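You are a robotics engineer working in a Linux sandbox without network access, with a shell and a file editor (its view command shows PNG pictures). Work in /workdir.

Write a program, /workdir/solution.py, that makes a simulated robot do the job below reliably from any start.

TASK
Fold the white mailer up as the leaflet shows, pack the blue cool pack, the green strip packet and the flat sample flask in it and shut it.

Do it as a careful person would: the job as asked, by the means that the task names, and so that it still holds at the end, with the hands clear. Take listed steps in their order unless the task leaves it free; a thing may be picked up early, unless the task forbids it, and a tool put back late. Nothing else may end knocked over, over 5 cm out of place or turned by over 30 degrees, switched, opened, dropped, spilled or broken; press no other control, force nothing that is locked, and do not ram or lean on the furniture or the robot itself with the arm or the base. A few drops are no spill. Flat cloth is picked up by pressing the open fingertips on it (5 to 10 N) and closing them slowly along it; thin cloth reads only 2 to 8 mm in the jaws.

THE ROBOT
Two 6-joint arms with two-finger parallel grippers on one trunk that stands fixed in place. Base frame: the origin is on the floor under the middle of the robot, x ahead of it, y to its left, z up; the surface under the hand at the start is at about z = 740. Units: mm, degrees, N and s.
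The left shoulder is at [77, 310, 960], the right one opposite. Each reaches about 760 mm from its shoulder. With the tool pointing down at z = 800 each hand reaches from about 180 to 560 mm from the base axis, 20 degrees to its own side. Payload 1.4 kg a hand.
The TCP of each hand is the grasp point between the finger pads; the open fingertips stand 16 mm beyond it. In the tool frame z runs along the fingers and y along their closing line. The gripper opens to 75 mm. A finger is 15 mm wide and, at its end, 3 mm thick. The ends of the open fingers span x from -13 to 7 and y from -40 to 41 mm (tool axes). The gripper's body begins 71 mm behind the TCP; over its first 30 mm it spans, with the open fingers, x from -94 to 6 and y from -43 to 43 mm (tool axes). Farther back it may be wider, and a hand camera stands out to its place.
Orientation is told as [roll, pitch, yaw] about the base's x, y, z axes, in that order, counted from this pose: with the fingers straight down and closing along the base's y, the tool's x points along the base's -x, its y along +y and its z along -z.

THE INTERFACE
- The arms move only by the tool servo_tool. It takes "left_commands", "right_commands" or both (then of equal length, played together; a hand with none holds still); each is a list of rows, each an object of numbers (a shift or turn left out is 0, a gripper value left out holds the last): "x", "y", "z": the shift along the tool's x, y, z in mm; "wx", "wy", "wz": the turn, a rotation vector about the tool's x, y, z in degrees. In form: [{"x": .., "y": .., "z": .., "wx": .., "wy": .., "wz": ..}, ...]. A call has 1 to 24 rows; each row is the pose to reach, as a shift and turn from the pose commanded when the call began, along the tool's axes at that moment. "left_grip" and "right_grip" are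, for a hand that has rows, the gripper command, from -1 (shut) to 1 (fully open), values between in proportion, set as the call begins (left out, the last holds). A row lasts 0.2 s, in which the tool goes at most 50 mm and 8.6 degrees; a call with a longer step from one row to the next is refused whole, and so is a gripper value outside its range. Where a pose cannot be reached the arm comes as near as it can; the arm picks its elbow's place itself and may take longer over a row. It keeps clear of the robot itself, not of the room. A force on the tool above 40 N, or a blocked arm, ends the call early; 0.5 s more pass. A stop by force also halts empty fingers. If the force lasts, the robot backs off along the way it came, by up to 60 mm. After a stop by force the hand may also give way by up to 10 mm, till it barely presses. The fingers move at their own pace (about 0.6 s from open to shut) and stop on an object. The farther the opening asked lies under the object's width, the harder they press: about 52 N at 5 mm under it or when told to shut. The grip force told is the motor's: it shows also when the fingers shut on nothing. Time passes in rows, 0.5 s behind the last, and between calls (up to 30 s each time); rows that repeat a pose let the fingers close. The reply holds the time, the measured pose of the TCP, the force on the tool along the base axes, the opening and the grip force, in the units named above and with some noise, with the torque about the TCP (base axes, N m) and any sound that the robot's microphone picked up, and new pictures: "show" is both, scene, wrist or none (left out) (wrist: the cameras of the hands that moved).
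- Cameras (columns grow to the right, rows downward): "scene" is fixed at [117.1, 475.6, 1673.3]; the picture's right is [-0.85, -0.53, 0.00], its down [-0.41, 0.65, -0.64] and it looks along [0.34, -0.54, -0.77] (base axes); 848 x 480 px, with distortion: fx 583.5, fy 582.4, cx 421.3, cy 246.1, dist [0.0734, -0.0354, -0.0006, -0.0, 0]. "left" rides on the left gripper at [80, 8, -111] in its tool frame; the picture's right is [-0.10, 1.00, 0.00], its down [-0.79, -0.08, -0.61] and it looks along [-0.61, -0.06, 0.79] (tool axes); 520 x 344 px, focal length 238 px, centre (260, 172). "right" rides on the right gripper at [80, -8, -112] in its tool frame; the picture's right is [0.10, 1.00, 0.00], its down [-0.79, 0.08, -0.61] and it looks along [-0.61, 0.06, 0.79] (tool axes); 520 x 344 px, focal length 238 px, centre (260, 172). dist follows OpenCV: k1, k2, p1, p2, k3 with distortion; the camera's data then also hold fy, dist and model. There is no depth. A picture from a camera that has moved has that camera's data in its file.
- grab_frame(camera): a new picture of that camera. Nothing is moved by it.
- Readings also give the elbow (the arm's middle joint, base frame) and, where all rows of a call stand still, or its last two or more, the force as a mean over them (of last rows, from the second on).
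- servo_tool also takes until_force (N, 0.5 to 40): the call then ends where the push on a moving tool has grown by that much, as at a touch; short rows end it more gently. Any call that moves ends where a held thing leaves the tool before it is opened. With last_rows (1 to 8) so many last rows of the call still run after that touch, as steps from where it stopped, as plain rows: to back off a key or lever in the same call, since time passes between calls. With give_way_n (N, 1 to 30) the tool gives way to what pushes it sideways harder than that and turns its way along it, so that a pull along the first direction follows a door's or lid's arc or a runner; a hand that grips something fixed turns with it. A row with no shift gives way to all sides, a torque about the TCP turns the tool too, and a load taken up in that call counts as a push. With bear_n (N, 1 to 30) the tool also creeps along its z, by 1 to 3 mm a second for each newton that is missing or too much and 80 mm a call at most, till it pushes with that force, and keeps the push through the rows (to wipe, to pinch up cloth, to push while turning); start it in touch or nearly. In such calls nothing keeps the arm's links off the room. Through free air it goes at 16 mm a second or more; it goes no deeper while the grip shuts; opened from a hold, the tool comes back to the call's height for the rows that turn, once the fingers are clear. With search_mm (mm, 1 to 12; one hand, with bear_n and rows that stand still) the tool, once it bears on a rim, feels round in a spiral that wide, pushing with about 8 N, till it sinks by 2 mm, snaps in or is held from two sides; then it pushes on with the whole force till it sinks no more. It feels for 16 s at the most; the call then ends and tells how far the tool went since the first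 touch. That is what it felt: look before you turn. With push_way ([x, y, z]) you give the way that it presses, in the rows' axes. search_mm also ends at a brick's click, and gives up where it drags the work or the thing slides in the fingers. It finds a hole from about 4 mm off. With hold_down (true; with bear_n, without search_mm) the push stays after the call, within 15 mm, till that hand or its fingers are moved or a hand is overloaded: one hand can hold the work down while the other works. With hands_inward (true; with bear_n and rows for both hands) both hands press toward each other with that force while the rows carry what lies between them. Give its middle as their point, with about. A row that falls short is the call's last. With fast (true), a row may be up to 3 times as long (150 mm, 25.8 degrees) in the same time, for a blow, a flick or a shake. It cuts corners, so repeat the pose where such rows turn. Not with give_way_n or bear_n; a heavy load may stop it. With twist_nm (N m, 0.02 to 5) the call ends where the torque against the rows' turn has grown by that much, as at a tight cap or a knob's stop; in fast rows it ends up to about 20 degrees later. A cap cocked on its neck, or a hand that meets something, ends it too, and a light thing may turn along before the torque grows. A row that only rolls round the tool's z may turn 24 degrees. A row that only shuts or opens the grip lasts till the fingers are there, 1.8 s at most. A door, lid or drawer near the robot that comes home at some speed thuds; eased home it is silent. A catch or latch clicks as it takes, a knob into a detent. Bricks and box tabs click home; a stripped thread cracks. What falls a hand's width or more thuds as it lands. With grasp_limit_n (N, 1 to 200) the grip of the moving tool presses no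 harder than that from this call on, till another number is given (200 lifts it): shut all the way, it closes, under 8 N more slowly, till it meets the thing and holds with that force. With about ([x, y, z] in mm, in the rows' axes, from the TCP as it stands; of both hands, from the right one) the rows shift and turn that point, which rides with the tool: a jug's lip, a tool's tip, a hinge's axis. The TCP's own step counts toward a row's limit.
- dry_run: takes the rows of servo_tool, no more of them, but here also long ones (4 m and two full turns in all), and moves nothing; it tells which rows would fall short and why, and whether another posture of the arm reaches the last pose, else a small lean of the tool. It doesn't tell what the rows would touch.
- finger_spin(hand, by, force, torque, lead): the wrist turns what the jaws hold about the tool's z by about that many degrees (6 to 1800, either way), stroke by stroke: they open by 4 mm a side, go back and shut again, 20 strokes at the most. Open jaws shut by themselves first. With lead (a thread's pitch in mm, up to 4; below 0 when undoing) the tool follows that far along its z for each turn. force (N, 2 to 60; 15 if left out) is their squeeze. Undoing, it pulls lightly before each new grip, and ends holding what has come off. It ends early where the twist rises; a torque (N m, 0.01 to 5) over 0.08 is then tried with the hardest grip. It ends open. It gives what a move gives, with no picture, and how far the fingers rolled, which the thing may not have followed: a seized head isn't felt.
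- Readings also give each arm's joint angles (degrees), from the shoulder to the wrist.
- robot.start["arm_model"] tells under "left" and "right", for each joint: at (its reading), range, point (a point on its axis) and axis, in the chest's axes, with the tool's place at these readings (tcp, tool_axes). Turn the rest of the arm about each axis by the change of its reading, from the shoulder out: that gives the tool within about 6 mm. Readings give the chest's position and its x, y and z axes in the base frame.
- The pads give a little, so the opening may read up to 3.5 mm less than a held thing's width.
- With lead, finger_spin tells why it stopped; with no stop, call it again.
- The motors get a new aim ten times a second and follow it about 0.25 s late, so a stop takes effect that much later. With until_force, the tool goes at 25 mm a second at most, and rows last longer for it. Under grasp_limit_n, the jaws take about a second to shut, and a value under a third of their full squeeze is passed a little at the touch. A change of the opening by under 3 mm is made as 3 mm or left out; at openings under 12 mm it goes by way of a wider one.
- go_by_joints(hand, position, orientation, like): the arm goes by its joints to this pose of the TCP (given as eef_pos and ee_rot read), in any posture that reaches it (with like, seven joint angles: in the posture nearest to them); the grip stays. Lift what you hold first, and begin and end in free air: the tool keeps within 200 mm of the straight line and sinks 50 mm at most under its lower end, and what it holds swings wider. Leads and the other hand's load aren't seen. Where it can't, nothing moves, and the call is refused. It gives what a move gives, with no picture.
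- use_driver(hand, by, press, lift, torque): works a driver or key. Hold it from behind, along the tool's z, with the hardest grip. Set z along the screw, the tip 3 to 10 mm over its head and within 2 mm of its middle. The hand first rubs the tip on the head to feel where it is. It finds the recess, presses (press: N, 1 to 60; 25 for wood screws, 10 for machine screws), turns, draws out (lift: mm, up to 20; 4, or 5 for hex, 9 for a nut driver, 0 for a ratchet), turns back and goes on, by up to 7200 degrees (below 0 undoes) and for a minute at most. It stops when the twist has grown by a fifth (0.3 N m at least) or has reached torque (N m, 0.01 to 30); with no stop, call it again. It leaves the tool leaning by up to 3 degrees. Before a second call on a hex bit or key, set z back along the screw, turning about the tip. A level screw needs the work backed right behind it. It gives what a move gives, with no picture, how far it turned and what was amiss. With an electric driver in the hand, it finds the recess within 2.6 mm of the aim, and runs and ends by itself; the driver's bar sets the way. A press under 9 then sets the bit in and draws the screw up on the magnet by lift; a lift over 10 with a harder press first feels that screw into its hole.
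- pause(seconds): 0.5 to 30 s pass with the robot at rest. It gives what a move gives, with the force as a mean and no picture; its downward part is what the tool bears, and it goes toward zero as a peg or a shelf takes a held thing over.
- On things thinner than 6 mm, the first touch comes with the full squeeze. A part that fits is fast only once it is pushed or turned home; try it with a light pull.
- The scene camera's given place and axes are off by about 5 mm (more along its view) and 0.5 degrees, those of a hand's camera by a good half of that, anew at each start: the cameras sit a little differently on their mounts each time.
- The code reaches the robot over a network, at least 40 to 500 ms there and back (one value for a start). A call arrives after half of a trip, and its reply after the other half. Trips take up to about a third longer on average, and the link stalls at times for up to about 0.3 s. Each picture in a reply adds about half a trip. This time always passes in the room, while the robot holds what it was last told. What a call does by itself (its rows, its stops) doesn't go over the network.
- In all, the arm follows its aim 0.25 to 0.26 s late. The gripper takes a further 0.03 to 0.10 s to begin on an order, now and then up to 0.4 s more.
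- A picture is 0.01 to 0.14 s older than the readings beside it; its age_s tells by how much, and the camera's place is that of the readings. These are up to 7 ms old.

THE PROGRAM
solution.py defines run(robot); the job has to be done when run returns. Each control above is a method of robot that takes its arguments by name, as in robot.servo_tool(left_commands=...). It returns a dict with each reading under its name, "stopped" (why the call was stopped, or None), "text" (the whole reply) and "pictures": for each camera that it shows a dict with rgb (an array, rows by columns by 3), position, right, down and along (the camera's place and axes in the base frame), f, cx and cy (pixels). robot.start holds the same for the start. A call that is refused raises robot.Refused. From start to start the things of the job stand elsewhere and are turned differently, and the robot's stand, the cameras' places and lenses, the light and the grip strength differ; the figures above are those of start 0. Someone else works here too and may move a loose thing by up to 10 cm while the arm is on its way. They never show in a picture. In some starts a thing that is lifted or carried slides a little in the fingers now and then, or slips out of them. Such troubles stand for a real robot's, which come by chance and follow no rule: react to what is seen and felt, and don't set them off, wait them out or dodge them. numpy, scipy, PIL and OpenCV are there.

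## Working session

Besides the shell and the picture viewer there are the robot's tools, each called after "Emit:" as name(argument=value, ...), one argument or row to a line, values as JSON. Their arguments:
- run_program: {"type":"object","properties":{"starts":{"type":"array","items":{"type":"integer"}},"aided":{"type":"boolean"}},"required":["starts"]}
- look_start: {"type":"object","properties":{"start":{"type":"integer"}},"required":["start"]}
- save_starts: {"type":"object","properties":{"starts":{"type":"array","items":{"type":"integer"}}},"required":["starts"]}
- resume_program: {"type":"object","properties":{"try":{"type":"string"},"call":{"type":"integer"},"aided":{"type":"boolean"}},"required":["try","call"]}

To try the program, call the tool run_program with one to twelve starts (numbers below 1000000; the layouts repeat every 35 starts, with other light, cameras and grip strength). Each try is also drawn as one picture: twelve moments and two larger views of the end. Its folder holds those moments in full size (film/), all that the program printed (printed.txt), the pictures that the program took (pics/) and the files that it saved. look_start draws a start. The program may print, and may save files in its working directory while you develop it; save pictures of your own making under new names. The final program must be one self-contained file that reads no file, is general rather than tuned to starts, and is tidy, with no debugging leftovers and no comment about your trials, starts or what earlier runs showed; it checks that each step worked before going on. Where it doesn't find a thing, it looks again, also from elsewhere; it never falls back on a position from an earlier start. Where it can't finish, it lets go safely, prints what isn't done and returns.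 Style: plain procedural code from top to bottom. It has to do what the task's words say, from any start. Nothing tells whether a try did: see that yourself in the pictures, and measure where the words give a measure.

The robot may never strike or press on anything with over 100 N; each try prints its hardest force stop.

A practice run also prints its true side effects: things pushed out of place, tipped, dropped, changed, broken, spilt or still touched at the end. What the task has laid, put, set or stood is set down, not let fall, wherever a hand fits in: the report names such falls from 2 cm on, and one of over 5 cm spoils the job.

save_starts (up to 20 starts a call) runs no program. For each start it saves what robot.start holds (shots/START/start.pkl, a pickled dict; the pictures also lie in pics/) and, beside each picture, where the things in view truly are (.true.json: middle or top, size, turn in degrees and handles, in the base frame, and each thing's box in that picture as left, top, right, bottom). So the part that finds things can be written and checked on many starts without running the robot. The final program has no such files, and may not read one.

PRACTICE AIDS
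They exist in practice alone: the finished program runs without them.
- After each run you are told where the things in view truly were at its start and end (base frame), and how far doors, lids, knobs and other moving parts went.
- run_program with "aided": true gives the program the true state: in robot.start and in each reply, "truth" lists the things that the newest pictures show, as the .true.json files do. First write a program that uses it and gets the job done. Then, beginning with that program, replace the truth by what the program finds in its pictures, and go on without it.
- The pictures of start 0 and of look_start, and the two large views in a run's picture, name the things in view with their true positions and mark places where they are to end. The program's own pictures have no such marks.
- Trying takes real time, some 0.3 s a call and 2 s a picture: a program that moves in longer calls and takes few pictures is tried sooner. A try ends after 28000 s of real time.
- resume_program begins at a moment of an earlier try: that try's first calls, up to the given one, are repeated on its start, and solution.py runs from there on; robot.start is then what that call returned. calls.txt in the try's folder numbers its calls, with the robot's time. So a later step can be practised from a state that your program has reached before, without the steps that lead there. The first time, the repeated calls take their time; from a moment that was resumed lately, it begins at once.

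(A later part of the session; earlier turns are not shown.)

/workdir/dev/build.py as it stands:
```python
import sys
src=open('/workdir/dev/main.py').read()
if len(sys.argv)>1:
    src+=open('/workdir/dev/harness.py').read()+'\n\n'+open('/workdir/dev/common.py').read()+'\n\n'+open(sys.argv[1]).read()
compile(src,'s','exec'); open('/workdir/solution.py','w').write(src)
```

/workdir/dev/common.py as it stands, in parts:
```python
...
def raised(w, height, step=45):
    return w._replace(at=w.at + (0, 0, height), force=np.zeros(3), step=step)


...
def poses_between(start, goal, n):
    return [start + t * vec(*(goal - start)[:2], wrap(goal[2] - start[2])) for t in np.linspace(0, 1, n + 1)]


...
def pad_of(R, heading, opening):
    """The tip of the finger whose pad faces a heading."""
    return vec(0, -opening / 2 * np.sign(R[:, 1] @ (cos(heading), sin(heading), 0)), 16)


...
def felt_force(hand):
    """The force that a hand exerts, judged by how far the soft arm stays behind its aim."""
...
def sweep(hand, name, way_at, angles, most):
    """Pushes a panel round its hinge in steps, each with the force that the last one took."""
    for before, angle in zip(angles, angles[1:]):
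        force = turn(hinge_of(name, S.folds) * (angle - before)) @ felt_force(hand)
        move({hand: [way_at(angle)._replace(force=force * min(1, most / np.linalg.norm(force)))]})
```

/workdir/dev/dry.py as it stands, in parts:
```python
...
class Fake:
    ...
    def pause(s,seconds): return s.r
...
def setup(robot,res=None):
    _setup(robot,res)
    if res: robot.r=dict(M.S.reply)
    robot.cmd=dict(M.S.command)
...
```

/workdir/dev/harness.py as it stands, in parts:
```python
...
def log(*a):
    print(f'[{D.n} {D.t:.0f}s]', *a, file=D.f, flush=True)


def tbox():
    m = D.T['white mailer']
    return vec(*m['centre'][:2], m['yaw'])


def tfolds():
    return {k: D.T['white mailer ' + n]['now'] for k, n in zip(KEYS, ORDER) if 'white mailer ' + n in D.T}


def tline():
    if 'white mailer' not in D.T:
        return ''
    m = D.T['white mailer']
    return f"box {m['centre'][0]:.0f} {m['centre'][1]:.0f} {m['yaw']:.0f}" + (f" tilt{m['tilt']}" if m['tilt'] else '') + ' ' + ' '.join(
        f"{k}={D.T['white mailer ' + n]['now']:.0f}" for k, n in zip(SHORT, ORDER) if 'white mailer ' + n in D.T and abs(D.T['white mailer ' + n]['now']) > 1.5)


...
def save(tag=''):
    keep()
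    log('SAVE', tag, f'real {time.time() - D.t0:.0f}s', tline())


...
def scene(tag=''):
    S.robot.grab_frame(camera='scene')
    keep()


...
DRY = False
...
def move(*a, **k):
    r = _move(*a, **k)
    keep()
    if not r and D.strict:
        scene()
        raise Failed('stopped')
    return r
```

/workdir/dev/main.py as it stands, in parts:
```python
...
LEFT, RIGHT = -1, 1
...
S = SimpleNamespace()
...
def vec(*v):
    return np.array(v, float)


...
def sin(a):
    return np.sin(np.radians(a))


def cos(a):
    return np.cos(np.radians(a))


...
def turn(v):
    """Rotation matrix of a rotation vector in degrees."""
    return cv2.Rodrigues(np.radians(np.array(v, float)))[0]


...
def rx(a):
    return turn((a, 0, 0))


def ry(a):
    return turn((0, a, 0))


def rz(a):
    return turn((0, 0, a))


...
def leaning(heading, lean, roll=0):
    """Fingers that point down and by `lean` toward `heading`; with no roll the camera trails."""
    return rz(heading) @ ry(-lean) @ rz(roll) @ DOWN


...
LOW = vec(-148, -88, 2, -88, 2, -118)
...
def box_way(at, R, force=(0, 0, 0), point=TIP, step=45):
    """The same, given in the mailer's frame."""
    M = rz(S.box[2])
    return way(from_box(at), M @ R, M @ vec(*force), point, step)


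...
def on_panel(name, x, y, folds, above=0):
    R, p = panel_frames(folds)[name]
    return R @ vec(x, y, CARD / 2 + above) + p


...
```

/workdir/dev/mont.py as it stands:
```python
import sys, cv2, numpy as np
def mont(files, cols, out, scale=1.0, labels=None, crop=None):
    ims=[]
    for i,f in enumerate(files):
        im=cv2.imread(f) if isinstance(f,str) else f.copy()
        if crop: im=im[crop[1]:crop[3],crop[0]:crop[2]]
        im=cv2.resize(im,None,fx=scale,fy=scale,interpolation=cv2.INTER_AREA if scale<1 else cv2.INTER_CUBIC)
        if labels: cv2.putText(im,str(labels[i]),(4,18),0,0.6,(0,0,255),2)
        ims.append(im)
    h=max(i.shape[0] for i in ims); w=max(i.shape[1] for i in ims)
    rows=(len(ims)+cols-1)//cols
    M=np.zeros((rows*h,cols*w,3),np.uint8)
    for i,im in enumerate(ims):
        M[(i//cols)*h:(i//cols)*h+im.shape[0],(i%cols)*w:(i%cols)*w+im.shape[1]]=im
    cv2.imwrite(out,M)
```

```bash
cd /workdir; cat runs/034_start27/log.txt | cut -c1-260; ls runs/034_start27 runs/034_start27/pics | head -50
```

```text
[71 115s] L aim[-150    0  110] tip[-148    2  110] f[-1  0  1] w45 | box 403 -9 -47 F=87 lfe=-8 rfe=-8
[72 117s] L aim[-111  258  130] tip[-115  264  129] f[ 1 -1  0] w75 R aim[  0 -96  31] tip[ -2 -95  32] f[0 0 0] w45 | box 403 -9 -47 F=87 lfe=-8 rfe=-8
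[73 118s] R aim[  0 -96  31] tip[ -2 -94  31] f[0 0 0] w2 | box 403 -11 -48 F=86 lfe=-8 rfe=-8
[74 120s] L aim[-111  258   60] tip[-113  263   61] f[ 0 -1  0] w75 R aim[ 25 -77  33] tip[ 25 -81  28] f[0 0 1] w2 | box 448 -10 -49 tilt8 F=49 lfe=-8 rfe=-8
[75 121s] L aim[-39 238  52] tip[-38 240  54] f[0 0 0] w75 | box 448 -10 -49 tilt8 F=49 lfe=-8 rfe=-8
[77 122s] R aim[ 25 -58  31] tip[ 26 -56  33] f[0 0 0] w2 | box 454 -7 -49 tilt7 F=89 lfe=-6 rfe=-6
[78 124s] R aim[ 25 -58  91] tip[ 24 -59  90] f[0 0 0] w40 | box 454 -8 -49 tilt7 F=87 lfe=-6 rfe=-6
[79 126s] R aim[-5 -7  3] tip[ -5 -10  -1] f[  0   0 -13] w0 | box 454 -7 -49 F=86 B=8 Lid=6 lfe=-6 rfe=-6
[79 126s] SAVE under real 35s box 454 -7 -49 F=86 B=8 Lid=6 lfe=-6 rfe=-6
[80 128s] L aim[-52 134 148] tip[-53 138 144] f[ 0 -2  2] w75 | box 454 -7 -49 F=86 B=41 Lid=12 Tk=2 lfe=-6 rfe=-6
[81 129s] L aim[-50  54 147] tip[-48  60 148] f[-1 -1  1] w75 | box 454 -7 -49 F=86 B=71 Lid=10 Tk=3 lfe=-6 rfe=-6
[83 130s] L aim[-50  54 147] tip[-47  62 148] f[-1 -1  1] w2 | box 454 -7 -49 F=86 B=83 Lid=8 lfe=-6 rfe=-6
[84 131s] L aim[-50  46 147] tip[-47  55 147] f[-1 -1 -4] w2 | box 454 -7 -49 F=86 B=84 Lid=10 lfe=-6 rfe=-6
[85 134s] R aim[ 106 -309  190] tip[ 107 -310  190] f[0 0 0] w0 | box 454 -7 -50 F=83 B=84 Lid=10 lfe=-6 rfe=-6
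[85 134s] SAVE pinched real 64s box 454 -7 -50 F=83 B=84 Lid=10 lfe=-6 rfe=-6
[86 135s] L aim[-50 -10 133] tip[-49  -9 133] f[-1  0 -7] w2 | box 452 -8 -51 F=83 B=113 Lid=4 lfe=-6 rfe=-6
[87 136s] L aim[-50 -44 110] tip[-48 -46 109] f[-1  0 -6] w2 | box 454 -8 -51 F=83 B=133 lfe=-6 rfe=-6
[88 137s] L aim[-50 -66  85] tip[-48 -66  90] f[ 0  0 -7] w2 | box 454 -8 -50 F=83 B=138 Lid=9 lfe=-6 lbe=-3 rfe=-6
[90 150s] waited box 454 -8 -50 F=83 B=139 Lid=8 lfe=-6 lbe=-7 rfe=-6
[91 152s] L aim[-50  54 147] tip[-48  56 148] f[-1  0 -2] w2 | box 456 -6 -51 F=83 B=91 lfe=-6 rfe=-6
[92 153s] L aim[-50  54 147] tip[-55  54 142] f[ 1  0 -2] w50 | box 456 -6 -51 F=83 B=84 lfe=-6 rfe=-6
[93 155s] L aim[-220  -40  120] tip[-221  -37  120] f[ 0 -1  0] w50 | box 453 -5 -49 F=83 B=81 lfe=-6 rfe=-6
[94 155s] SAVE back2 real 127s box 453 -5 -49 F=83 B=81 lfe=-6 rfe=-6
[95 157s] L aim[-35 -56  35] tip[-33 -58  37] f[ 0  0 -1] w50 | box 453 -5 -49 F=83 B=81 lfe=-6 rfe=-6
[96 158s] L aim[-35 -56  35] tip[-33 -57  37] f[0 0 0] w3 | box 451 -9 -51 F=90 B=79 lfe=-6 rfe=-6
[97 160s] L aim[-35 -56  35] tip[-34 -59  34] f[ 0  0 -8] w3 | box 413 0 -92 F=90 B=79 lfe=-6 rfe=-6
[98 160s] SAVE turned real 144s box 413 0 -92 F=90 B=79 lfe=-6 rfe=-6
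[99 162s] R aim[113  91  25] tip[112  90  25] f[0 0 0] w0 | box 413 0 -92 F=90 B=79 lfe=-6 rfe=-6
[100 163s] R aim[128  75  28] tip[130  76  24] f[0 0 1] w0 | box 413 0 -92 F=90 B=79 lfe=-6 rfe=-6
[101 164s] R aim[131  54  32] tip[132  57  32] f[ 0 -1  1] w0 | box 412 0 -92 F=90 B=79 lfe=-6 rfe=-6 rbe=12
[102 165s] R aim[121  35  36] tip[123  38  35] f[ 0 -1  1] w0 | box 412 0 -92 F=90 B=81 lfe=-6 rfe=-6 rbe=35
[103 166s] R aim[105  25  37] tip[103  26  40] f[-1 -1  1] w0 | box 412 0 -92 F=90 B=81 lfe=-6 rfe=-6 rbe=65
[104 166s] R aim[86 25 37] tip[83 25 43] f[-1  0  0] w0 | box 412 0 -92 F=90 B=80 lfe=-6 rfe=-6 rbe=94
[106 168s] R aim[176 -13 102] tip[176 -14 100] f[0 0 1] w0 | box 412 0 -92 F=90 B=80 lfe=-6 rfe=-6 rbe=46
[107 170s] R aim[113 -86  31] tip[114 -87  31] f[-1  0  0] w0 | box 412 1 -92 F=90 B=79 lfe=-6 rfe=-6 rbe=46
[108 171s] R aim[128 -70  31] tip[129 -72  30] f[-1  0  0] w0 | box 412 1 -92 F=90 B=79 lfe=-6 rfe=-6 rbe=46
[109 172s] R aim[131 -48  31] tip[132 -56  28] f[-1  1  0] w0 | box 412 1 -92 F=90 B=79 lfe=-6 rfe=8 rbe=46
[110 172s] R aim[121 -29  31] tip[121 -38  29] f[-2  1  0] w0 | box 412 1 -92 F=90 B=79 lfe=-6 rfe=32 rbe=46
[111 173s] R aim[105 -19  32] tip[105 -26  29] f[-2  1 -1] w0 | box 412 1 -92 F=90 B=79 lfe=-6 rfe=62 rbe=46
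[112 174s] R aim[ 86 -19  32] tip[ 85 -22  31] f[-2  0 -1] w0 | box 412 1 -92 F=90 B=79 lfe=-6 rfe=97 rbe=46
[114 176s] R aim[166 -47 115] tip[168 -47 113] f[-1  0  0] w0 | box 412 1 -92 F=90 B=79 lfe=-6 rfe=47 rbe=46
[114 176s] SAVE right ears real 210s box 412 1 -92 F=90 B=79 lfe=-6 rfe=47 rbe=46
[115 177s] L aim[-33 -60  35] tip[-34 -64  35] f[ 0  1 -1] w50 | box 412 1 -92 F=87 B=79 lfe=-6 rfe=47 rbe=46
[116 178s] L aim[-33 -60 105] tip[-32 -62 102] f[-1  0  1] w50 | box 412 1 -92 F=87 B=79 lfe=-6 rfe=47 rbe=46
[117 179s] L aim[-200    0  130] tip[-198    0  129] f[-1  0  0] w50 | box 412 1 -92 F=87 B=79 lfe=-6 rfe=47 rbe=46
[118 182s] R aim[ 35 -56  35] tip[ 35 -58  36] f[ 0  0 -1] w50 | box 412 1 -92 F=87 B=79 lfe=-6 rfe=47 rbe=46
[119 184s] R aim[ 35 -56  35] tip[ 35 -58  35] f[0 0 0] w3 | box 414 0 -93 F=90 B=79 lfe=-6 rfe=47 rbe=46
[120 185s] R aim[ 35 -56  35] tip[ 36 -59  34] f[ 0  0 -8] w3 | box 414 0 -93 F=89 B=79 lfe=-6 rfe=47 rbe=46
[121 188s] L aim[-113   91   24] tip[-112   90   27] f[ 0  1 -1] w0 | box 414 0 -93 F=89 B=79 lfe=-6 rfe=47 rbe=46
[122 189s] L aim[-128   76   28] tip[-128   75   22] f[-1  0  1] w0 | box 414 0 -93 F=89 B=79 lfe=-6 lbe=3 rfe=47 rbe=46
[123 190s] L aim[-131   54   32] tip[-133   57   30] f[ 0 -1  1] w0 | box 414 0 -93 tilt1 F=90 B=86 lfe=-6 lbe=13 rfe=47 rbe=46
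[124 191s] L aim[-121   35   36] tip[-123   40   38] f[ 1 -2  1] w0 | box 413 0 -93 tilt3 F=92 B=93 lfe=-6 lbe=28 rfe=47 rbe=46
[125 191s] L aim[-105   25   38] tip[-112   43   47] f[ 3 -3  0] w0 | box 413 0 -93 tilt3 F=93 B=93 lfe=-6 lbe=30 rfe=47 rbe=46
[126 192s] L aim[-86  25  38] tip[-102   46   41] f[ 7 -3 -1] w0 | box 412 -5 -95 tilt1 F=91 B=94 lfe=-6 lbe=36 rfe=47 rbe=46
[128 194s] L aim[-176  -13  102] tip[-175  -13  100] f[-1  0  1] w0 | box 406 -1 -91 F=91 B=81 lfe=-6 lbe=36 rfe=47 rbe=46
[129 196s] L aim[-113  -86   32] tip[-115  -89   29] f[1 1 0] w0 | box 406 -1 -92 F=91 B=81 lfe=4 lbe=36 rfe=47 rbe=46
[130 197s] L aim[-128  -70   32] tip[-124  -76   32] f[0 1 0] w0 | box 407 -1 -92 F=91 B=81 lfe=12 lbe=36 rfe=47 rbe=46
[131 198s] L aim[-131  -48   31] tip[-127  -58   31] f[ 0  2 -1] w0 | box 410 -2 -94 F=90 B=80 lfe=29 lbe=36 rfe=47 rbe=46
[132 199s] L aim[-121  -28   31] tip[-122  -23   32] f[1 1 0] w0 | box 410 -2 -94 F=90 B=80 lfe=71 lbe=36 rfe=47 rbe=46
[133 199s] L aim[-105  -18   31] tip[-104  -19   29] f[1 0 0] w0 | box 410 -2 -94 F=90 B=80 lfe=95 lbe=36 rfe=47 rbe=46
[134 200s] L aim[-86 -18  31] tip[-85 -18  32] f[0 0 0] w0 | box 410 -2 -94 F=90 B=80 lfe=117 lbe=36 rfe=47 rbe=46
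[136 202s] L aim[-166  -46  114] tip[-165  -46  113] f[-1  0  1] w0 | box 410 -2 -94 F=90 B=80 lfe=58 lbe=36 rfe=47 rbe=46
[137 202s] SAVE left ears real 301s box 410 -2 -94 F=90 B=80 lfe=58 lbe=36 rfe=47 rbe=46
[138 204s] L aim[-250  -25    5] tip[-250  -27    6] f[0 0 0] w0 R aim[ 35 -57  60] tip[ 36 -60  56] f[0 0 1] w3 | box 411 -2 -94 tilt11 F=79 B=78 lfe=58 lbe=36 rfe=47 rbe=46
[140 205s] L aim[-203  -25    5] tip[-211  -21    2] f[2 0 0] w0 | box 410 -20 -95 tilt5 F=87 B=77 lfe=58 lbe=14 lO=5 lT=4 lI=4 rfe=47 rbe=46
[141 206s] R aim[ 35 -57  35] tip[ 52 -63  34] f[ -4   1 -11] w3 | box 411 -18 -95 F=91 B=77 lfe=58 lbe=14 lT=6 lI=5 rfe=47 rbe=46 rO=3
[142 207s] L aim[-193  -20   34] tip[-195  -19   30] f[ 2 -1  1] w0 | box 411 -18 -95 F=91 B=77 lfe=58 lbe=14 lO=4 lT=22 lI=14 rfe=47 rbe=46 rO=3
[143 208s] L aim[-177  -15   64] tip[-174  -22   59] f[1 0 2] w0 | box 411 -18 -95 F=91 B=77 lfe=58 lbe=14 lO=4 lT=56 lI=13 rfe=47 rbe=46 rO=3
[144 209s] L aim[-151  -10   87] tip[-144  -13   92] f[0 0 0] w0 | box 411 -18 -95 F=91 B=77 lfe=58 lbe=14 lT=29 rfe=47 rbe=46 rO=3
[145 210s] L aim[-123   -6   98] tip[-122   -5   97] f[0 0 1] w0 | box 411 -18 -95 F=91 B=77 lfe=58 lbe=14 lT=29 rfe=47 rbe=46 rO=3
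[146 211s] L aim[-97  -2 100] tip[-96  -3 101] f[0 0 0] w0 | box 411 -18 -95 F=91 B=77 lfe=58 lbe=14 lT=29 rfe=47 rbe=46 rO=3
[147 211s] SAVE up real 346s box 411 -18 -95 F=91 B=77 lfe=58 lbe=14 lT=29 rfe=47 rbe=46 rO=3
[148 212s] L aim[-75   0 104] tip[-75  -2 105] f[0 1 0] w0 | box 411 -18 -95 F=91 B=77 lfe=58 lbe=14 lT=29 rfe=47 rbe=46 rO=3
[149 213s] L aim[-63   0  96] tip[-64   0  96] f[1 1 0] w0 | box 411 -18 -95 F=91 B=77 lfe=58 lbe=14 lT=29 rfe=47 rbe=46 rO=3
[150 214s] L aim[-55   0  84] tip[-57   0  83] f[ 1  1 -1] w0 | box 411 -18 -95 F=91 B=77 lfe=58 lbe=14 lT=29 rfe=47 rbe=46 rO=3
[151 214s] SAVE over real 357s box 411 -18 -95 F=91 B=77 lfe=58 lbe=14 lT=29 rfe=47 rbe=46 rO=3
[152 215s] L aim[-77   0  62] tip[-78   0  60] f[1 1 0] w62 | box 411 -18 -95 F=91 B=77 lfe=58 lbe=14 lT=29 rfe=47 rbe=46 rO=3
[153 216s] L aim[-76   0  55] tip[-75  -3  49] f[ 1 -1  0] w56 | box 411 -18 -95 F=91 B=77 lfe=58 lbe=14 lT=29 rfe=47 rbe=46 rO=3
[155 217s] L aim[-79   0  40] tip[-72  -6  37] f[ 1  0 -1] w45 | box 411 -18 -95 F=91 B=77 lfe=56 lbe=14 lT=29 rfe=47 rbe=46 rO=3
[157 218s] L aim[-86   0  29] tip[-77  -5  27] f[ 0  0 -1] w29 | box 411 -18 -95 F=91 B=77 lfe=53 lbe=14 lT=29 rfe=47 rbe=46 rO=3
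[159 220s] L aim[-94   0  26] tip[-84  -6  23] f[ 0  1 -1] w12 | box 411 -18 -95 F=91 B=77 lfe=52 lbe=14 lT=29 rfe=47 rbe=46 rO=3
[161 221s] L aim[-94   0  26] tip[-84 -15  12] f[ 1  0 -4] w0 | box 411 -18 -95 F=91 B=77 lfe=29 lbe=14 lT=29 rfe=47 rbe=46 rO=3
[161 221s] SAVE squeezed real 393s box 411 -18 -95 F=91 B=77 lfe=29 lbe=14 lT=29 rfe=47 rbe=46 rO=3
[162 222s] L aim[-95   0  26] tip[-94  -9  15] f[-1  0  3] w30 | box 411 -18 -95 F=91 B=77 lfe=29 lbe=14 lT=29 rfe=47 rbe=46 rO=3
[163 223s] L aim[-95   0 116] tip[-92  -2 115] f[0 0 0] w30 | box 411 -18 -95 F=91 B=77 lfe=44 lbe=14 lT=29 rfe=47 rbe=46 rO=3
[164 223s] SAVE rolled real 403s box 411 -18 -95 F=91 B=77 lfe=44 lbe=14 lT=29 rfe=47 rbe=46 rO=3
runs/034_start27:
calls.txt
film
film.png
log.txt
pics
printed.txt
solution.py
st

runs/034_start27/pics:
093_scene.json
093_scene.png
100_scene.json
100_scene.png
107_scene.json
107_scene.png
115_scene.json
115_scene.png
121_scene.json
121_scene.png
125_scene.json
125_scene.png
132_scene.json
132_scene.png
140_scene.json
140_scene.png
155_scene.json
155_scene.png
163_scene.json
163_scene.png
165_scene.json
165_scene.png
167_scene.json
167_scene.png
175_scene.json
175_scene.png
179_scene.json
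179_scene.png
182_scene.json
182_scene.png
184_scene.json
184_scene.png
186_scene.json
186_scene.png
188_scene.json
188_scene.png
192_scene.json
192_scene.png
```

```bash
cd /workdir/runs/034_start27/pics; python - <<'E'
import sys; sys.path.insert(0,'/workdir/dev')
from mont import mont
fs=['093','100','107','115','121','125','132','140','155','163','165','167']
mont([f+'_scene.png' for f in fs],3,'/workdir/dev/z.png',1.25,fs,crop=(260,130,640,440))
E
```

```text
(no output)
```

View /workdir/dev/z.png

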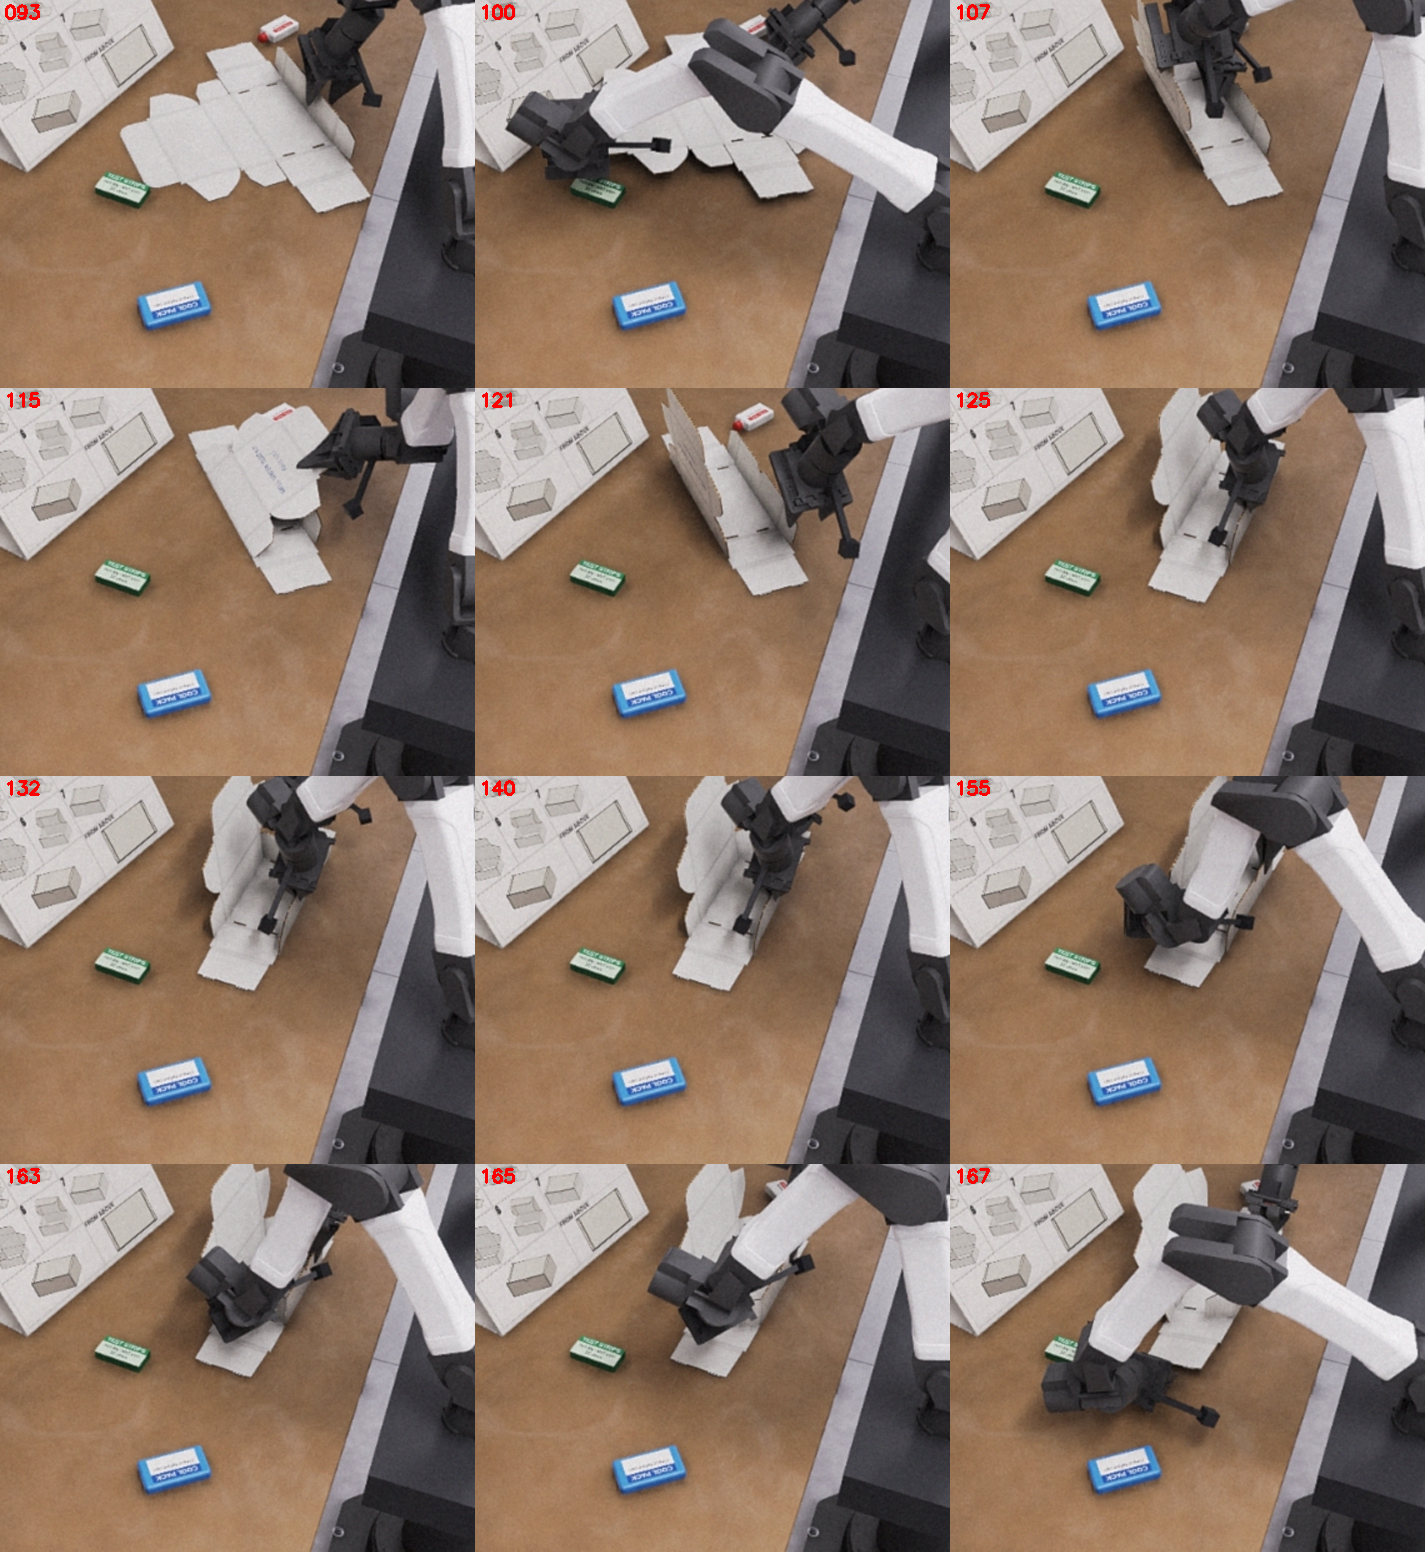

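```bash
cd /workdir/dev
cat > x11.py <<'E'
def sync():
    if not DRY:
        S.box = tbox(); S.folds.update(tfolds())


def pinch_way(hand, x, force=0):
    return box_way((hand * x, -58, 35), rx(4) @ leaning(90 + 90 * hand, 35, 0), (0, 0, -force))


def pinch_front(hand, x):
    w = pinch_way(hand, x)
    move({hand: [raised(w, 80, 70), raised(w, 40), w._replace(step=25)]}, {hand: 50})
    move({}, {hand: 0})


def let_go(hand):
    move({hand: [raised(S.aim[hand], 0)]}, {hand: 50}, dwell=1)
    move({hand: [raised(S.aim[hand], 70)]})


def back_ear(side, e):
    at = on_panel(('back ear', side), side * 128, 70, {**S.folds, ('back ear', side): e}, -5)
    return box_way((at[0], at[1], 16), leaning(90 + side * 60, 60, -side * 90), step=25)


def front_ear(side, e, opening=60):
    R = leaning(90 + 90 * side, 35, 0)
    at = on_panel(('front ear', side), side * 126, -80, {**S.folds, ('front ear', side): e}, -5)
    return box_way(at, R, point=pad_of(R, -90, opening), step=25)


def fold_ears(side):
    R = rz(-S.box[2]) @ back_ear(side, 0).R
    move({side: [box_way((side * 200, 80, 110), R, step=70), box_way((side * 165, 100, 30), R), back_ear(side, -55)]}, {side: 0})
    sweep(side, ('back ear', side), lambda e: back_ear(side, e), (-55, -10, 25, 60, 95, 125, 150, 170, 170), 5)
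    scene()
    S.robot.pause(seconds=4)
    w = back_ear(side, 70)
    move({side: [raised(back_ear(side, 130), 0), raised(back_ear(side, 95), 0), w, raised(w._replace(at=w.at - w.R[:, 2] * 70), 20)]})
    w = front_ear(side, -50)
    move({side: [raised(w, 80, 70), w]}, {side: 60})
    sweep(side, ('front ear', side), lambda e: front_ear(side, e), (-50, -10, 25, 60, 95, 125), 5)
    scene()
    move({side: [pinch_way(side, 66)]}, {side: 0}, dwell=2)
    log('squeezed', tline())
    move({side: [pinch_way(side, 70)]}, {side: 40})
    move({side: [raised(S.aim[side], 70)]})
    if not DRY: S.folds.update(tfolds())


def side_way(side, u, z, lean, cone, opening=0, force=(0, 0), y=0, step=25):
    R = ry(side * lean) @ leaning(90, cone, 0)
    return box_way((side * u, y, z), R, (side * force[0], 0, force[1]), pad_of(R, 90 + 90 * side, -opening), step)


def roll_side(side):
    held = S.aim[-side]
    lifted = raised(held, 36, 15)
    lifted = lifted._replace(R=turn(rz(S.box[2]) @ vec(0, -side * 5, 0)) @ held.R)
    move({-side: [raised(held, 0), lifted], side: [side_way(side, 255, 60, 55, 5, y=-20, step=70), side_way(side, 250, 6, 55, 5, y=-20)]}, {side: 0})
    scene()
    move({side: [side_way(side, 200, 6, 55, 5, y=-20, step=15)]})
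    move({-side: [raised(held, 0, 15), held]})
    sweep(side, ('outer', side), lambda o: side_way(side, 98 + 100 * cos(o) + 4 * sin(o), 100 * sin(o), 55 - o / 12, 5 + o / 6, y=-20 + o / 5), (3, 20, 40, 60, 78, 93), 6)
    scene()
    save('up')
    move({side: [side_way(side, 95, 103, 45, 22, 66)._replace(force=felt_force(side))]}, {side: 66}, dwell=1)
    sweep(side, ('outer', side), lambda a: side_way(side, 93 - 42 * sin(a), 66 + 42 * cos(a), np.interp(a, (45, 115), (45, 22)), np.interp(a, (5, 90), (22, 30)), 66), (5, 25, 45, 65, 90, 112), 7)
    scene()
    save('over')
    for a in ((62, 38, 10, 32, 45), (74, 28, 4, 32, 29), (88, 24, 0, 32, 12)):
        move({side: [side_way(side, *a, (1, -2))]}, {side: a[4]})
        scene()
    move({side: [side_way(side, 90, 24, 0, 32, 8, (0, -8))]}, {side: 0}, dwell=2)
    save('squeezed')
    move({side: [side_way(side, 80, 26, 0, 32, 30)]}, {side: 30})
    move({side: [raised(S.aim[side], 90)]})
    scene()
    save('rolled')


def run(robot):
    setup(robot, ('034_start27', 94))
    sync()
    pinch_front(LEFT, 55)
    ways = []
    for S.box in poses_between(S.box, vec(410, 0, -90), 5):
        ways.append(pinch_way(LEFT, 55))
    move({LEFT: ways + [pinch_way(LEFT, 55, 8)]})
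    sync()
    save('turned')
    fold_ears(RIGHT)
    save('right ears')
    let_go(LEFT)
    sync()
    move({LEFT: [box_way((-200, 0, 130), leaning(0, 35, 0))]})
    pinch_front(RIGHT, 50)
    move({RIGHT: [raised(S.aim[RIGHT], 0), pinch_way(RIGHT, 50, 8)]})
    sync()
    fold_ears(LEFT)
    scene()
    save('left ears')
    if not DRY and min(tfolds()[n, LEFT] for n in ('front ear', 'back ear')) < 65: return
    sync()
    roll_side(LEFT)
E
python build.py x11.py && python dry.py
```

```text
sim time 81.29999999999997 calls 175
```

Emit:
resume_program(
  try="034_start27",
  call=94,
  aided=true,
)

```text
start 27: the program ran to its end; ended at 219 s after 54 calls; force stops 0; side effects: kit box front is still touched; picture: runs/035_start27/film.png
truly, at the start (base frame, mm): white mailer middle [361.0, 37.0, 741.0], turned -91.0 degrees; blue cool pack middle [421.0, 439.0, 748.0], turned 39.0 degrees; white mailer inside top [365.0, 37.0, 743.0], turned -91.0 degrees; green strip packet middle [592.0, 240.0, 748.0], turned -155.0 degrees; flat sample flask middle [461.0, -242.0, 750.0], turned 96.0 degrees; white mailer left inner wall middle [364.0, 236.0, 741.0], turned to 0.0 degrees (shut 90.0, open 0.0); white mailer right outer wall middle [359.0, -93.0, 741.0], turned to -0.0 degrees (shut 90.0, open 0.0); white mailer right front ear middle [275.0, -80.0, 741.0], turned to -0.0 degrees (shut 90.0, open 0.0); white mailer right wall top middle [359.0, -128.0, 741.0], turned to 0.0 degrees (shut 90.0, open 0.0); white mailer left wall top middle [363.0, 202.0, 741.0], turned to 0.0 degrees (shut 90.0, open 0.0); white mailer right inner wall middle [358.0, -162.0, 741.0], turned to 0.0 degrees (shut 90.0, open 0.0); white mailer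 left outer wall middle [363.0, 167.0, 741.0], turned to -0.0 degrees (shut 90.0, open 0.0); white mailer right back ear middle [443.0, -83.0, 741.0], turned to 0.0 degrees (shut 90.0, open 0.0); white mailer front wall middle [276.0, 38.0, 741.0], turned to 0.0 degrees (shut 90.0, open 0.0); white mailer left front ear middle [278.0, 157.0, 741.0], turned to -0.0 degrees (shut 90.0, open 0.0); white mailer left back ear middle [447.0, 155.0, 741.0], turned to 0.0 degrees (shut 90.0, open 0.0)
truly, at the end (base frame, mm): white mailer middle [424.0, -5.0, 742.0], turned -96.0 degrees; blue cool pack middle [421.0, 439.0, 748.0], turned 39.0 degrees; white mailer inside top [428.0, -5.0, 743.0], turned -96.0 degrees; green strip packet middle [585.0, 261.0, 748.0], turned 176.0 degrees; flat sample flask middle [421.0, -279.0, 750.0], turned 138.0 degrees; white mailer right front ear middle [382.0, -96.0, 774.0], turned to 89.5 degrees (shut 90.0, open 0.0); white mailer front wall middle [368.0, 1.0, 773.0], turned to 84.8 degrees (shut 90.0, open 0.0); white mailer left front ear middle [401.0, 92.0, 774.0], turned to 90.8 degrees (shut 90.0, open 0.0); white mailer right outer wall middle [412.0, -134.0, 742.0], turned to 0.2 degrees (shut 90.0, open 0.0); white mailer right back ear middle [452.0, -110.0, 775.0], turned to 72.8 degrees (shut 90.0, open 0.0); white mailer back wall middle [484.0, -11.0, 773.0], turned to 78.8 degrees (shut 90.0, open 0.0); white mailer left outer wall middle [437.0, 124.0, 742.0], turned to 0.3 degrees (shut 90.0, open 0.0); white mailer left lid wing middle [511.0, 97.0, 855.0], turned to 0.2 degrees (shut 90.0, open 0.0); white mailer left back ear middle [488.0, 107.0, 773.0], turned to 19.9 degrees (shut 90.0, open 0.0); white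 mailer right inner wall middle [405.0, -203.0, 742.0], turned to 0.0 degrees (shut 90.0, open 0.0); white mailer right lid wing middle [490.0, -122.0, 855.0], turned to 0.6 degrees (shut 90.0, open 0.0)
truly, parts that move: white mailer left inner wall turns from 90 (shut) to 0 (open) degrees: 0 at the start, 0 to 0 on the way, 0 at the end; white mailer right outer wall turns from 90 (shut) to 0 (open) degrees: -0 at the start, -0.1 to 0.8 on the way, 0.2 at the end; white mailer right front ear turns from 90 (shut) to 0 (open) degrees: -0 at the start, -8.4 to 172 on the way, 89.5 at the end; white mailer right wall top turns from 90 (shut) to 0 (open) degrees: 0 at the start, 0 to 0 on the way, 0 at the end; white mailer left wall top turns from 90 (shut) to 0 (open) degrees: 0 at the start, 0 to 0 on the way, -0 at the end; white mailer right inner wall turns from 90 (shut) to 0 (open) degrees: 0 at the start, 0 to 0 on the way, 0 at the end; white mailer left outer wall turns from 90 (shut) to 0 (open) degrees: -0 at the start, -0 to 0.5 on the way, 0.3 at the end; white mailer right back ear turns from 90 (shut) to 0 (open) degrees: 0 at the start, -1.1 to 126.1 on the way, 72.8 at the end
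```

```bash
cd /workdir; cat runs/035_start27/log.txt | cut -c1-200; cd runs/035_start27; ls pics/*.png film; python - <<'E'
import sys,glob; sys.path.insert(0,'/workdir/dev')
from mont import mont
fs=sorted(glob.glob('pics/*_scene.png'))
mont(fs,3,'/workdir/dev/z.png',1.25,[f[5:8] for f in fs],crop=(260,130,640,440))
E
```

```text
[95 157s] L aim[-55 -58  35] tip[-54 -60  37] f[ 0  0 -1] w50 | box 453 -5 -49 F=83 B=81 lfe=-6 rfe=-6
[96 158s] L aim[-55 -58  35] tip[-54 -59  36] f[0 0 0] w2 | box 451 -9 -51 F=85 B=80 lfe=-6 rfe=-6
[97 160s] L aim[-55 -58  35] tip[-51 -63  34] f[-1  0 -7] w2 | box 410 -4 -92 F=86 B=79 lfe=-6 rfe=-6
[97 160s] SAVE turned real 147s box 410 -4 -92 F=86 B=79 lfe=-6 rfe=-6
[98 162s] R aim[110  86  16] tip[110  86  17] f[0 0 0] w0 | box 410 -4 -93 F=86 B=79 lfe=-6 rfe=-6
[99 163s] R aim[127  68  16] tip[129  67  12] f[0 0 0] w0 | box 410 -4 -93 F=86 B=79 lfe=-6 rfe=-6
[100 164s] R aim[127  48  16] tip[129  52  16] f[ 0 -1  1] w0 | box 409 -4 -93 tilt1 F=86 B=79 lfe=-6 rfe=-6 rbe=12
[101 165s] R aim[116  32  16] tip[117  34  16] f[-1 -1  1] w0 | box 409 -4 -93 F=86 B=79 lfe=-6 rfe=-6 rbe=37
[102 166s] R aim[97 24 16] tip[97 27 17] f[-1  0  1] w0 | box 409 -4 -93 F=86 B=79 lfe=-6 rfe=-6 rbe=71
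[103 166s] R aim[80 28 16] tip[77 30 19] f[0 0 0] w0 | box 409 -3 -93 F=86 B=78 lfe=-6 rfe=-6 rbe=108
[104 167s] R aim[69 37 16] tip[69 34 16] f[-1  1  0] w0 | box 410 -2 -93 F=86 B=74 lfe=-6 rfe=-6 rbe=121
[105 168s] R aim[63 47 16] tip[66 48 14] f[-1  1  0] w0 | box 413 2 -91 F=86 B=67 lfe=-6 rfe=-6 rbe=126
[106 169s] R aim[63 47 16] tip[64 47 15] f[-1  1  0] w0 | box 413 2 -91 F=86 B=66 lfe=-6 rfe=-6 rbe=126
[109 175s] R aim[163  -2  71] tip[166  -4  68] f[-1  1  0] w0 | box 413 3 -91 F=86 B=66 lfe=-6 rfe=-6 rbe=73
[110 178s] R aim[ 111 -113   25] tip[ 109 -114   24] f[1 0 1] w60 | box 413 3 -91 F=86 B=66 lfe=-6 rfe=-6 rbe=73
[111 179s] R aim[125 -96  26] tip[124 -93  28] f[0 0 1] w60 | box 413 3 -91 F=86 B=66 lfe=-6 rfe=-2 rbe=73
[112 180s] R aim[125 -77  28] tip[123 -80  29] f[0 1 0] w60 | box 413 3 -91 F=86 B=66 lfe=-6 rfe=16 rbe=73
[113 180s] R aim[115 -62  29] tip[115 -64  30] f[-1  2 -1] w60 | box 413 3 -91 F=86 B=66 lfe=-6 rfe=43 rbe=73
[114 181s] R aim[ 97 -55  30] tip[ 98 -53  31] f[-1  1 -1] w60 | box 413 3 -91 F=86 B=66 lfe=-6 rfe=73 rbe=73
[115 182s] R aim[ 81 -58  29] tip[ 80 -53  31] f[-1 -1 -1] w60 | box 413 3 -91 F=86 B=66 lfe=-6 rfe=100 rbe=73
[117 183s] R aim[ 66 -58  35] tip[ 74 -57  30] f[-1 -1  1] w3 | box 412 3 -92 F=86 B=66 lfe=-6 rfe=172 rbe=73
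[117 183s] squeezed box 412 3 -92 F=86 B=66 lfe=-6 rfe=172 rbe=73
[118 184s] R aim[ 70 -58  35] tip[ 74 -57  33] f[-1  0  0] w40 | box 412 3 -92 F=86 B=66 lfe=-6 rfe=123 rbe=73
[119 185s] R aim[ 70 -58 105] tip[ 73 -56 103] f[0 0 0] w40 | box 412 2 -92 F=86 B=66 lfe=-6 rfe=91 rbe=73
[119 185s] SAVE right ears real 254s box 412 2 -92 F=86 B=66 lfe=-6 rfe=91 rbe=73
[120 186s] L aim[-57 -60  35] tip[-60 -66  32] f[0 1 0] w50 | box 412 2 -92 F=86 B=66 lfe=-6 rfe=90 rbe=73
[121 187s] L aim[-57 -60 105] tip[-59 -61 106] f[ 1  0 -1] w50 | box 412 2 -92 F=86 B=66 lfe=-6 rfe=90 rbe=73
[122 189s] L aim[-200    0  130] tip[-200   -1  131] f[0 0 0] w50 | box 412 2 -92 F=86 B=66 lfe=-6 rfe=90 rbe=73
[123 190s] R aim[ 50 -58  35] tip[ 50 -60  35] f[0 0 0] w50 | box 412 2 -92 F=86 B=66 lfe=-6 rfe=90 rbe=73
[124 191s] R aim[ 50 -58  35] tip[ 50 -59  34] f[0 0 0] w3 | box 415 1 -93 F=86 B=66 lfe=-6 rfe=90 rbe=73
[125 192s] R aim[ 50 -58  35] tip[ 51 -60  33] f[ 0  0 -8] w3 | box 415 1 -93 F=86 B=66 lfe=-6 rfe=90 rbe=73
[126 195s] L aim[-110   88   16] tip[-113   90   18] f[1 0 0] w0 | box 415 1 -93 F=86 B=69 lfe=-6 lbe=4 rfe=90 rbe=73
[127 196s] L aim[-127   70   16] tip[-126   73   12] f[-1 -1  1] w0 | box 415 1 -93 F=86 B=80 lfe=-6 lbe=8 rfe=90 rbe=73
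[128 197s] L aim[-127   52   16] tip[-125   52   15] f[-1 -1  1] w0 | box 415 1 -93 tilt1 F=87 B=90 lfe=-6 lbe=20 rfe=90 rbe=73
[129 198s] L aim[-116   37   16] tip[-119   44   20] f[ 1 -2  1] w0 | box 415 1 -93 tilt2 F=88 B=91 lfe=-6 lbe=29 rfe=90 rbe=73
[130 199s] L aim[-97  30  16] tip[-111   47   18] f[ 5 -3  0] w0 | box 415 0 -94 F=86 B=93 lfe=-6 lbe=34 rfe=90 rbe=73
[131 200s] L aim[-80  33  16] tip[-95  58  19] f[ 7 -3 -1] w0 | box 417 -6 -97 F=87 B=93 lfe=-6 lbe=39 rfe=90 rbe=73
[132 200s] L aim[-69  41  16] tip[-84  65  18] f[ 7 -3 -1] w0 | box 418 -9 -98 F=87 B=93 lfe=-6 lbe=40 rfe=90 rbe=73
[133 201s] L aim[-63  51  16] tip[-76  71  18] f[ 6 -3 -1] w0 | box 418 -11 -98 F=87 B=93 lfe=-6 lbe=40 rfe=90 rbe=73
[134 202s] L aim[-63  51  16] tip[-75  71  18] f[ 6 -4  0] w0 | box 418 -11 -98 F=87 B=93 lfe=-6 lbe=40 rfe=90 rbe=73
[137 208s] L aim[-163    3   71] tip[-163    3   68] f[0 0 1] w0 | box 408 0 -92 F=87 B=82 lfe=-6 lbe=40 rfe=90 rbe=73
[138 211s] L aim[-111 -113   25] tip[-113 -117   24] f[0 1 0] w60 | box 408 0 -93 F=87 B=81 lfe=2 lbe=40 rfe=90 rbe=73
[139 212s] L aim[-125  -96   26] tip[-122 -106   25] f[0 1 0] w60 | box 411 -1 -94 F=87 B=81 lfe=10 lbe=40 rfe=90 rbe=73
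[140 213s] L aim[-125  -77   28] tip[-122  -93   26] f[ 0  3 -1] w59 | box 417 -5 -97 F=87 B=80 lfe=14 lbe=40 rfe=90 rbe=73
[141 214s] L aim[-115  -62   29] tip[-117  -75   26] f[ 2  4 -2] w59 | box 429 -10 -99 F=85 B=80 lfe=30 lbe=40 rfe=90 rbe=73
[142 215s] L aim[-97 -55  29] tip[-95 -51  28] f[3 1 0] w60 | box 429 -9 -99 F=85 B=79 lfe=114 lbe=40 rfe=90 rbe=73
[143 215s] L aim[-81 -58  29] tip[-71 -55  32] f[ 2 -1  0] w60 | box 429 -9 -98 F=85 B=79 lfe=150 lbe=40 rfe=90 rbe=73
[145 217s] L aim[-66 -58  35] tip[-67 -50  34] f[ 0 -1  2] w7 | box 425 -5 -96 F=85 B=79 lfe=172 lbe=20 rfe=90 rbe=73
[145 217s] squeezed box 425 -5 -96 F=85 B=79 lfe=172 lbe=20 rfe=90 rbe=73
[146 218s] L aim[-70 -58  35] tip[-70 -55  34] f[ 0 -1  1] w40 | box 425 -5 -96 F=85 B=79 lfe=155 lbe=20 rfe=90 rbe=73
[147 219s] L aim[-70 -58 105] tip[-73 -58 102] f[0 0 1] w40 | box 424 -5 -96 F=85 B=79 lfe=93 lbe=20 rfe=90 rbe=73
[148 219s] SAVE left ears real 395s box 424 -5 -96 F=85 B=79 lfe=91 lbe=20 rfe=90 rbe=73
pics/122_scene.png
pics/136_scene.png
pics/146_scene.png
pics/166_scene.png
pics/176_scene.png
pics/180_scene.png

film:
00_113s.png
01_120s.png
02_135s.png
03_150s.png
04_155s.png
05_169s.png
06_178s.png
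07_192s.png
08_202s.png
09_213s.png
10_219s.png
11_219s.png
```

```bash
cd /workdir/dev
python - <<'E'
s=open('x11.py').read()
a=s.index('def back_ear'); b=s.index('def side_way')
s=s[:a]+'''def lid_way(hand, t, press=0):
    return box_way(on_panel('back', hand * 50, 200, {'back': t}), rx(t - 90) @ leaning(90 + 90 * hand, 45, 0), (0, 0, -press), step=35)


def backed(w, by, step=45):
    return w._replace(at=w.at - w.R[:, 2] * by, force=np.zeros(3), step=step)


def back_ear(side, e):
    at = on_panel(('back ear', side), side * 128, 70, {**S.folds, ('back ear', side): e}, -5)
    return box_way((at[0], at[1], 16), leaning(90 + side * np.interp(e, (0, 60), (75, 60)), 60, -side * 90), step=25)


def front_ear(side, e, opening=60):
    R = leaning(90 + 90 * side, 35, 0)
    at = on_panel(('front ear', side), side * np.interp(e, (30, 90), (138, 127)), -80, {**S.folds, ('front ear', side): e}, -5)
    return box_way(at, R, point=pad_of(R, -90, opening), step=25)


def fold_back_ear(side):
    w = back_ear(side, -50)
    move({side: [raised(backed(w, 80), 60, 70), backed(w, 60), w]}, {side: 0})
    sweep(side, ('back ear', side), lambda e: back_ear(side, e), (-50, -10, 25, 60, 95, 125, 150, 170, 180, 180), 6)
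    scene()
    S.robot.pause(seconds=2)
    w = back_ear(side, 70)
    move({side: [raised(back_ear(side, 130), 0), raised(back_ear(side, 95), 0), w, raised(backed(w, 70), 20)]})
    if not DRY: S.folds.update(tfolds())


def fold_front_ear(side):
    w = front_ear(side, -45)
    move({side: [raised(w, 80, 70), w]}, {side: 60})
    sweep(side, ('front ear', side), lambda e: front_ear(side, e), (-45, -10, 25, 60, 95, 125), 5)
    move({side: [pinch_way(side, 66)]}, {side: 0}, dwell=2)
    move({side: [pinch_way(side, 70)]}, {side: 40})
    move({side: [raised(S.aim[side], 70)]})
    if not DRY: S.folds.update(tfolds())


def leave_lid(hand):
    move({hand: [raised(S.aim[hand], 0)]}, {hand: 60})
    move({hand: [backed(S.aim[hand], 120)]})


'''+s[b:]
s=s[:s.index('def run')]+'''def run(robot):
    setup(robot, ('034_start27', 90))
    sync()
    move({LEFT: [lid_way(LEFT, t, 2) for t in (135, 120, 105, 84)]})
    ways = []
    for S.box in poses_between(S.box, vec(410, 0, -90), 5):
        ways.append(lid_way(LEFT, 82))
    move({LEFT: ways + [lid_way(LEFT, 82, 10)]})
    sync()
    save('turned')
    fold_back_ear(RIGHT)
    move({LEFT: [raised(S.aim[LEFT], 0)]})
    sync()
    w = lid_way(RIGHT, 82)
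    move({RIGHT: [box_way((230, 30, 190), leaning(180, 50, -30)), backed(w, 120), w]}, {RIGHT: 60})
    move({}, {RIGHT: 0})
    leave_lid(LEFT)
    move({RIGHT: [lid_way(RIGHT, 82, 10)]})
    sync()
    fold_back_ear(LEFT)
    save('back ears')
    move({LEFT: [box_way((-200, -20, 120), leaning(0, 35, 0))], RIGHT: [lid_way(RIGHT, 84, 0)]})
    sync()
    leave_lid(RIGHT)
    pinch_front(LEFT, 55)
    move({LEFT: [pinch_way(LEFT, 55, 8)]})
    sync()
    fold_front_ear(RIGHT)
    let_go(LEFT)
    sync()
    move({LEFT: [box_way((-200, -40, 130), leaning(0, 35, 0))]})
    pinch_front(RIGHT, 50)
    move({RIGHT: [pinch_way(RIGHT, 50, 8)]})
    sync()
    fold_front_ear(LEFT)
    scene()
    save('ears')
    if not DRY and min(tfolds()[n, LEFT] for n in ('front ear', 'back ear')) < 60: return
    sync()
    roll_side(LEFT)
'''
open('x12.py','w').write(s)
E
python build.py x12.py && python dry.py
```

```text
Traceback (most recent call last):
  File "/workdir/dev/dry.py", line 45, in <module>
    f=Fake(); M.run(f); print('sim time',f.t,'calls',M.D.n)
              ~~~~~^^^
  File "/workdir/solution.py", line 979, in run
    setup(robot, ('034_start27', 90))
    ~~~~~^^^^^^^^^^^^^^^^^^^^^^^^^^^^
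  File "/workdir/dev/dry.py", line 40, in setup
    _setup(robot,res)
    ~~~~~~^^^^^^^^^^^
  File "/workdir/solution.py", line 724, in setup
    d, D.T = pickle.load(open(glob.glob(f'/workdir/runs/{res[0]}')[0] + f'/st/{res[1]}.pkl', 'rb'))
                         ~~~~^^^^^^^^^^^^^^^^^^^^^^^^^^^^^^^^^^^^^^^^^^^^^^^^^^^^^^^^^^^^^^^^^^^^^
FileNotFoundError: [Errno 2] No such file or directory: '/workdir/runs/034_start27/st/90.pkl'
```

```bash
cd /workdir/dev; sed -i "s/('034_start27', 90)/('034_start27', 91)/; s/for t in (135, 120, 105, 84)/for t in (84,)/" x12.py; python build.py x12.py && python dry.py
```

```text
call 108 {'right': (1, 9, array([  7.,  50.,  37.,  87.,  44., -79.]))} gap (58, 13, 'f+')
call 111 {'left': (1, 3, array([  9.,  49.,  38.,  87.,  43., -78.]))} gap (999,)
call 128 {'right': (1, 3, array([  6.,  44.,  48.,  87.,  44., -79.]))} gap (999,)
sim time 96.39999999999996 calls 183
```

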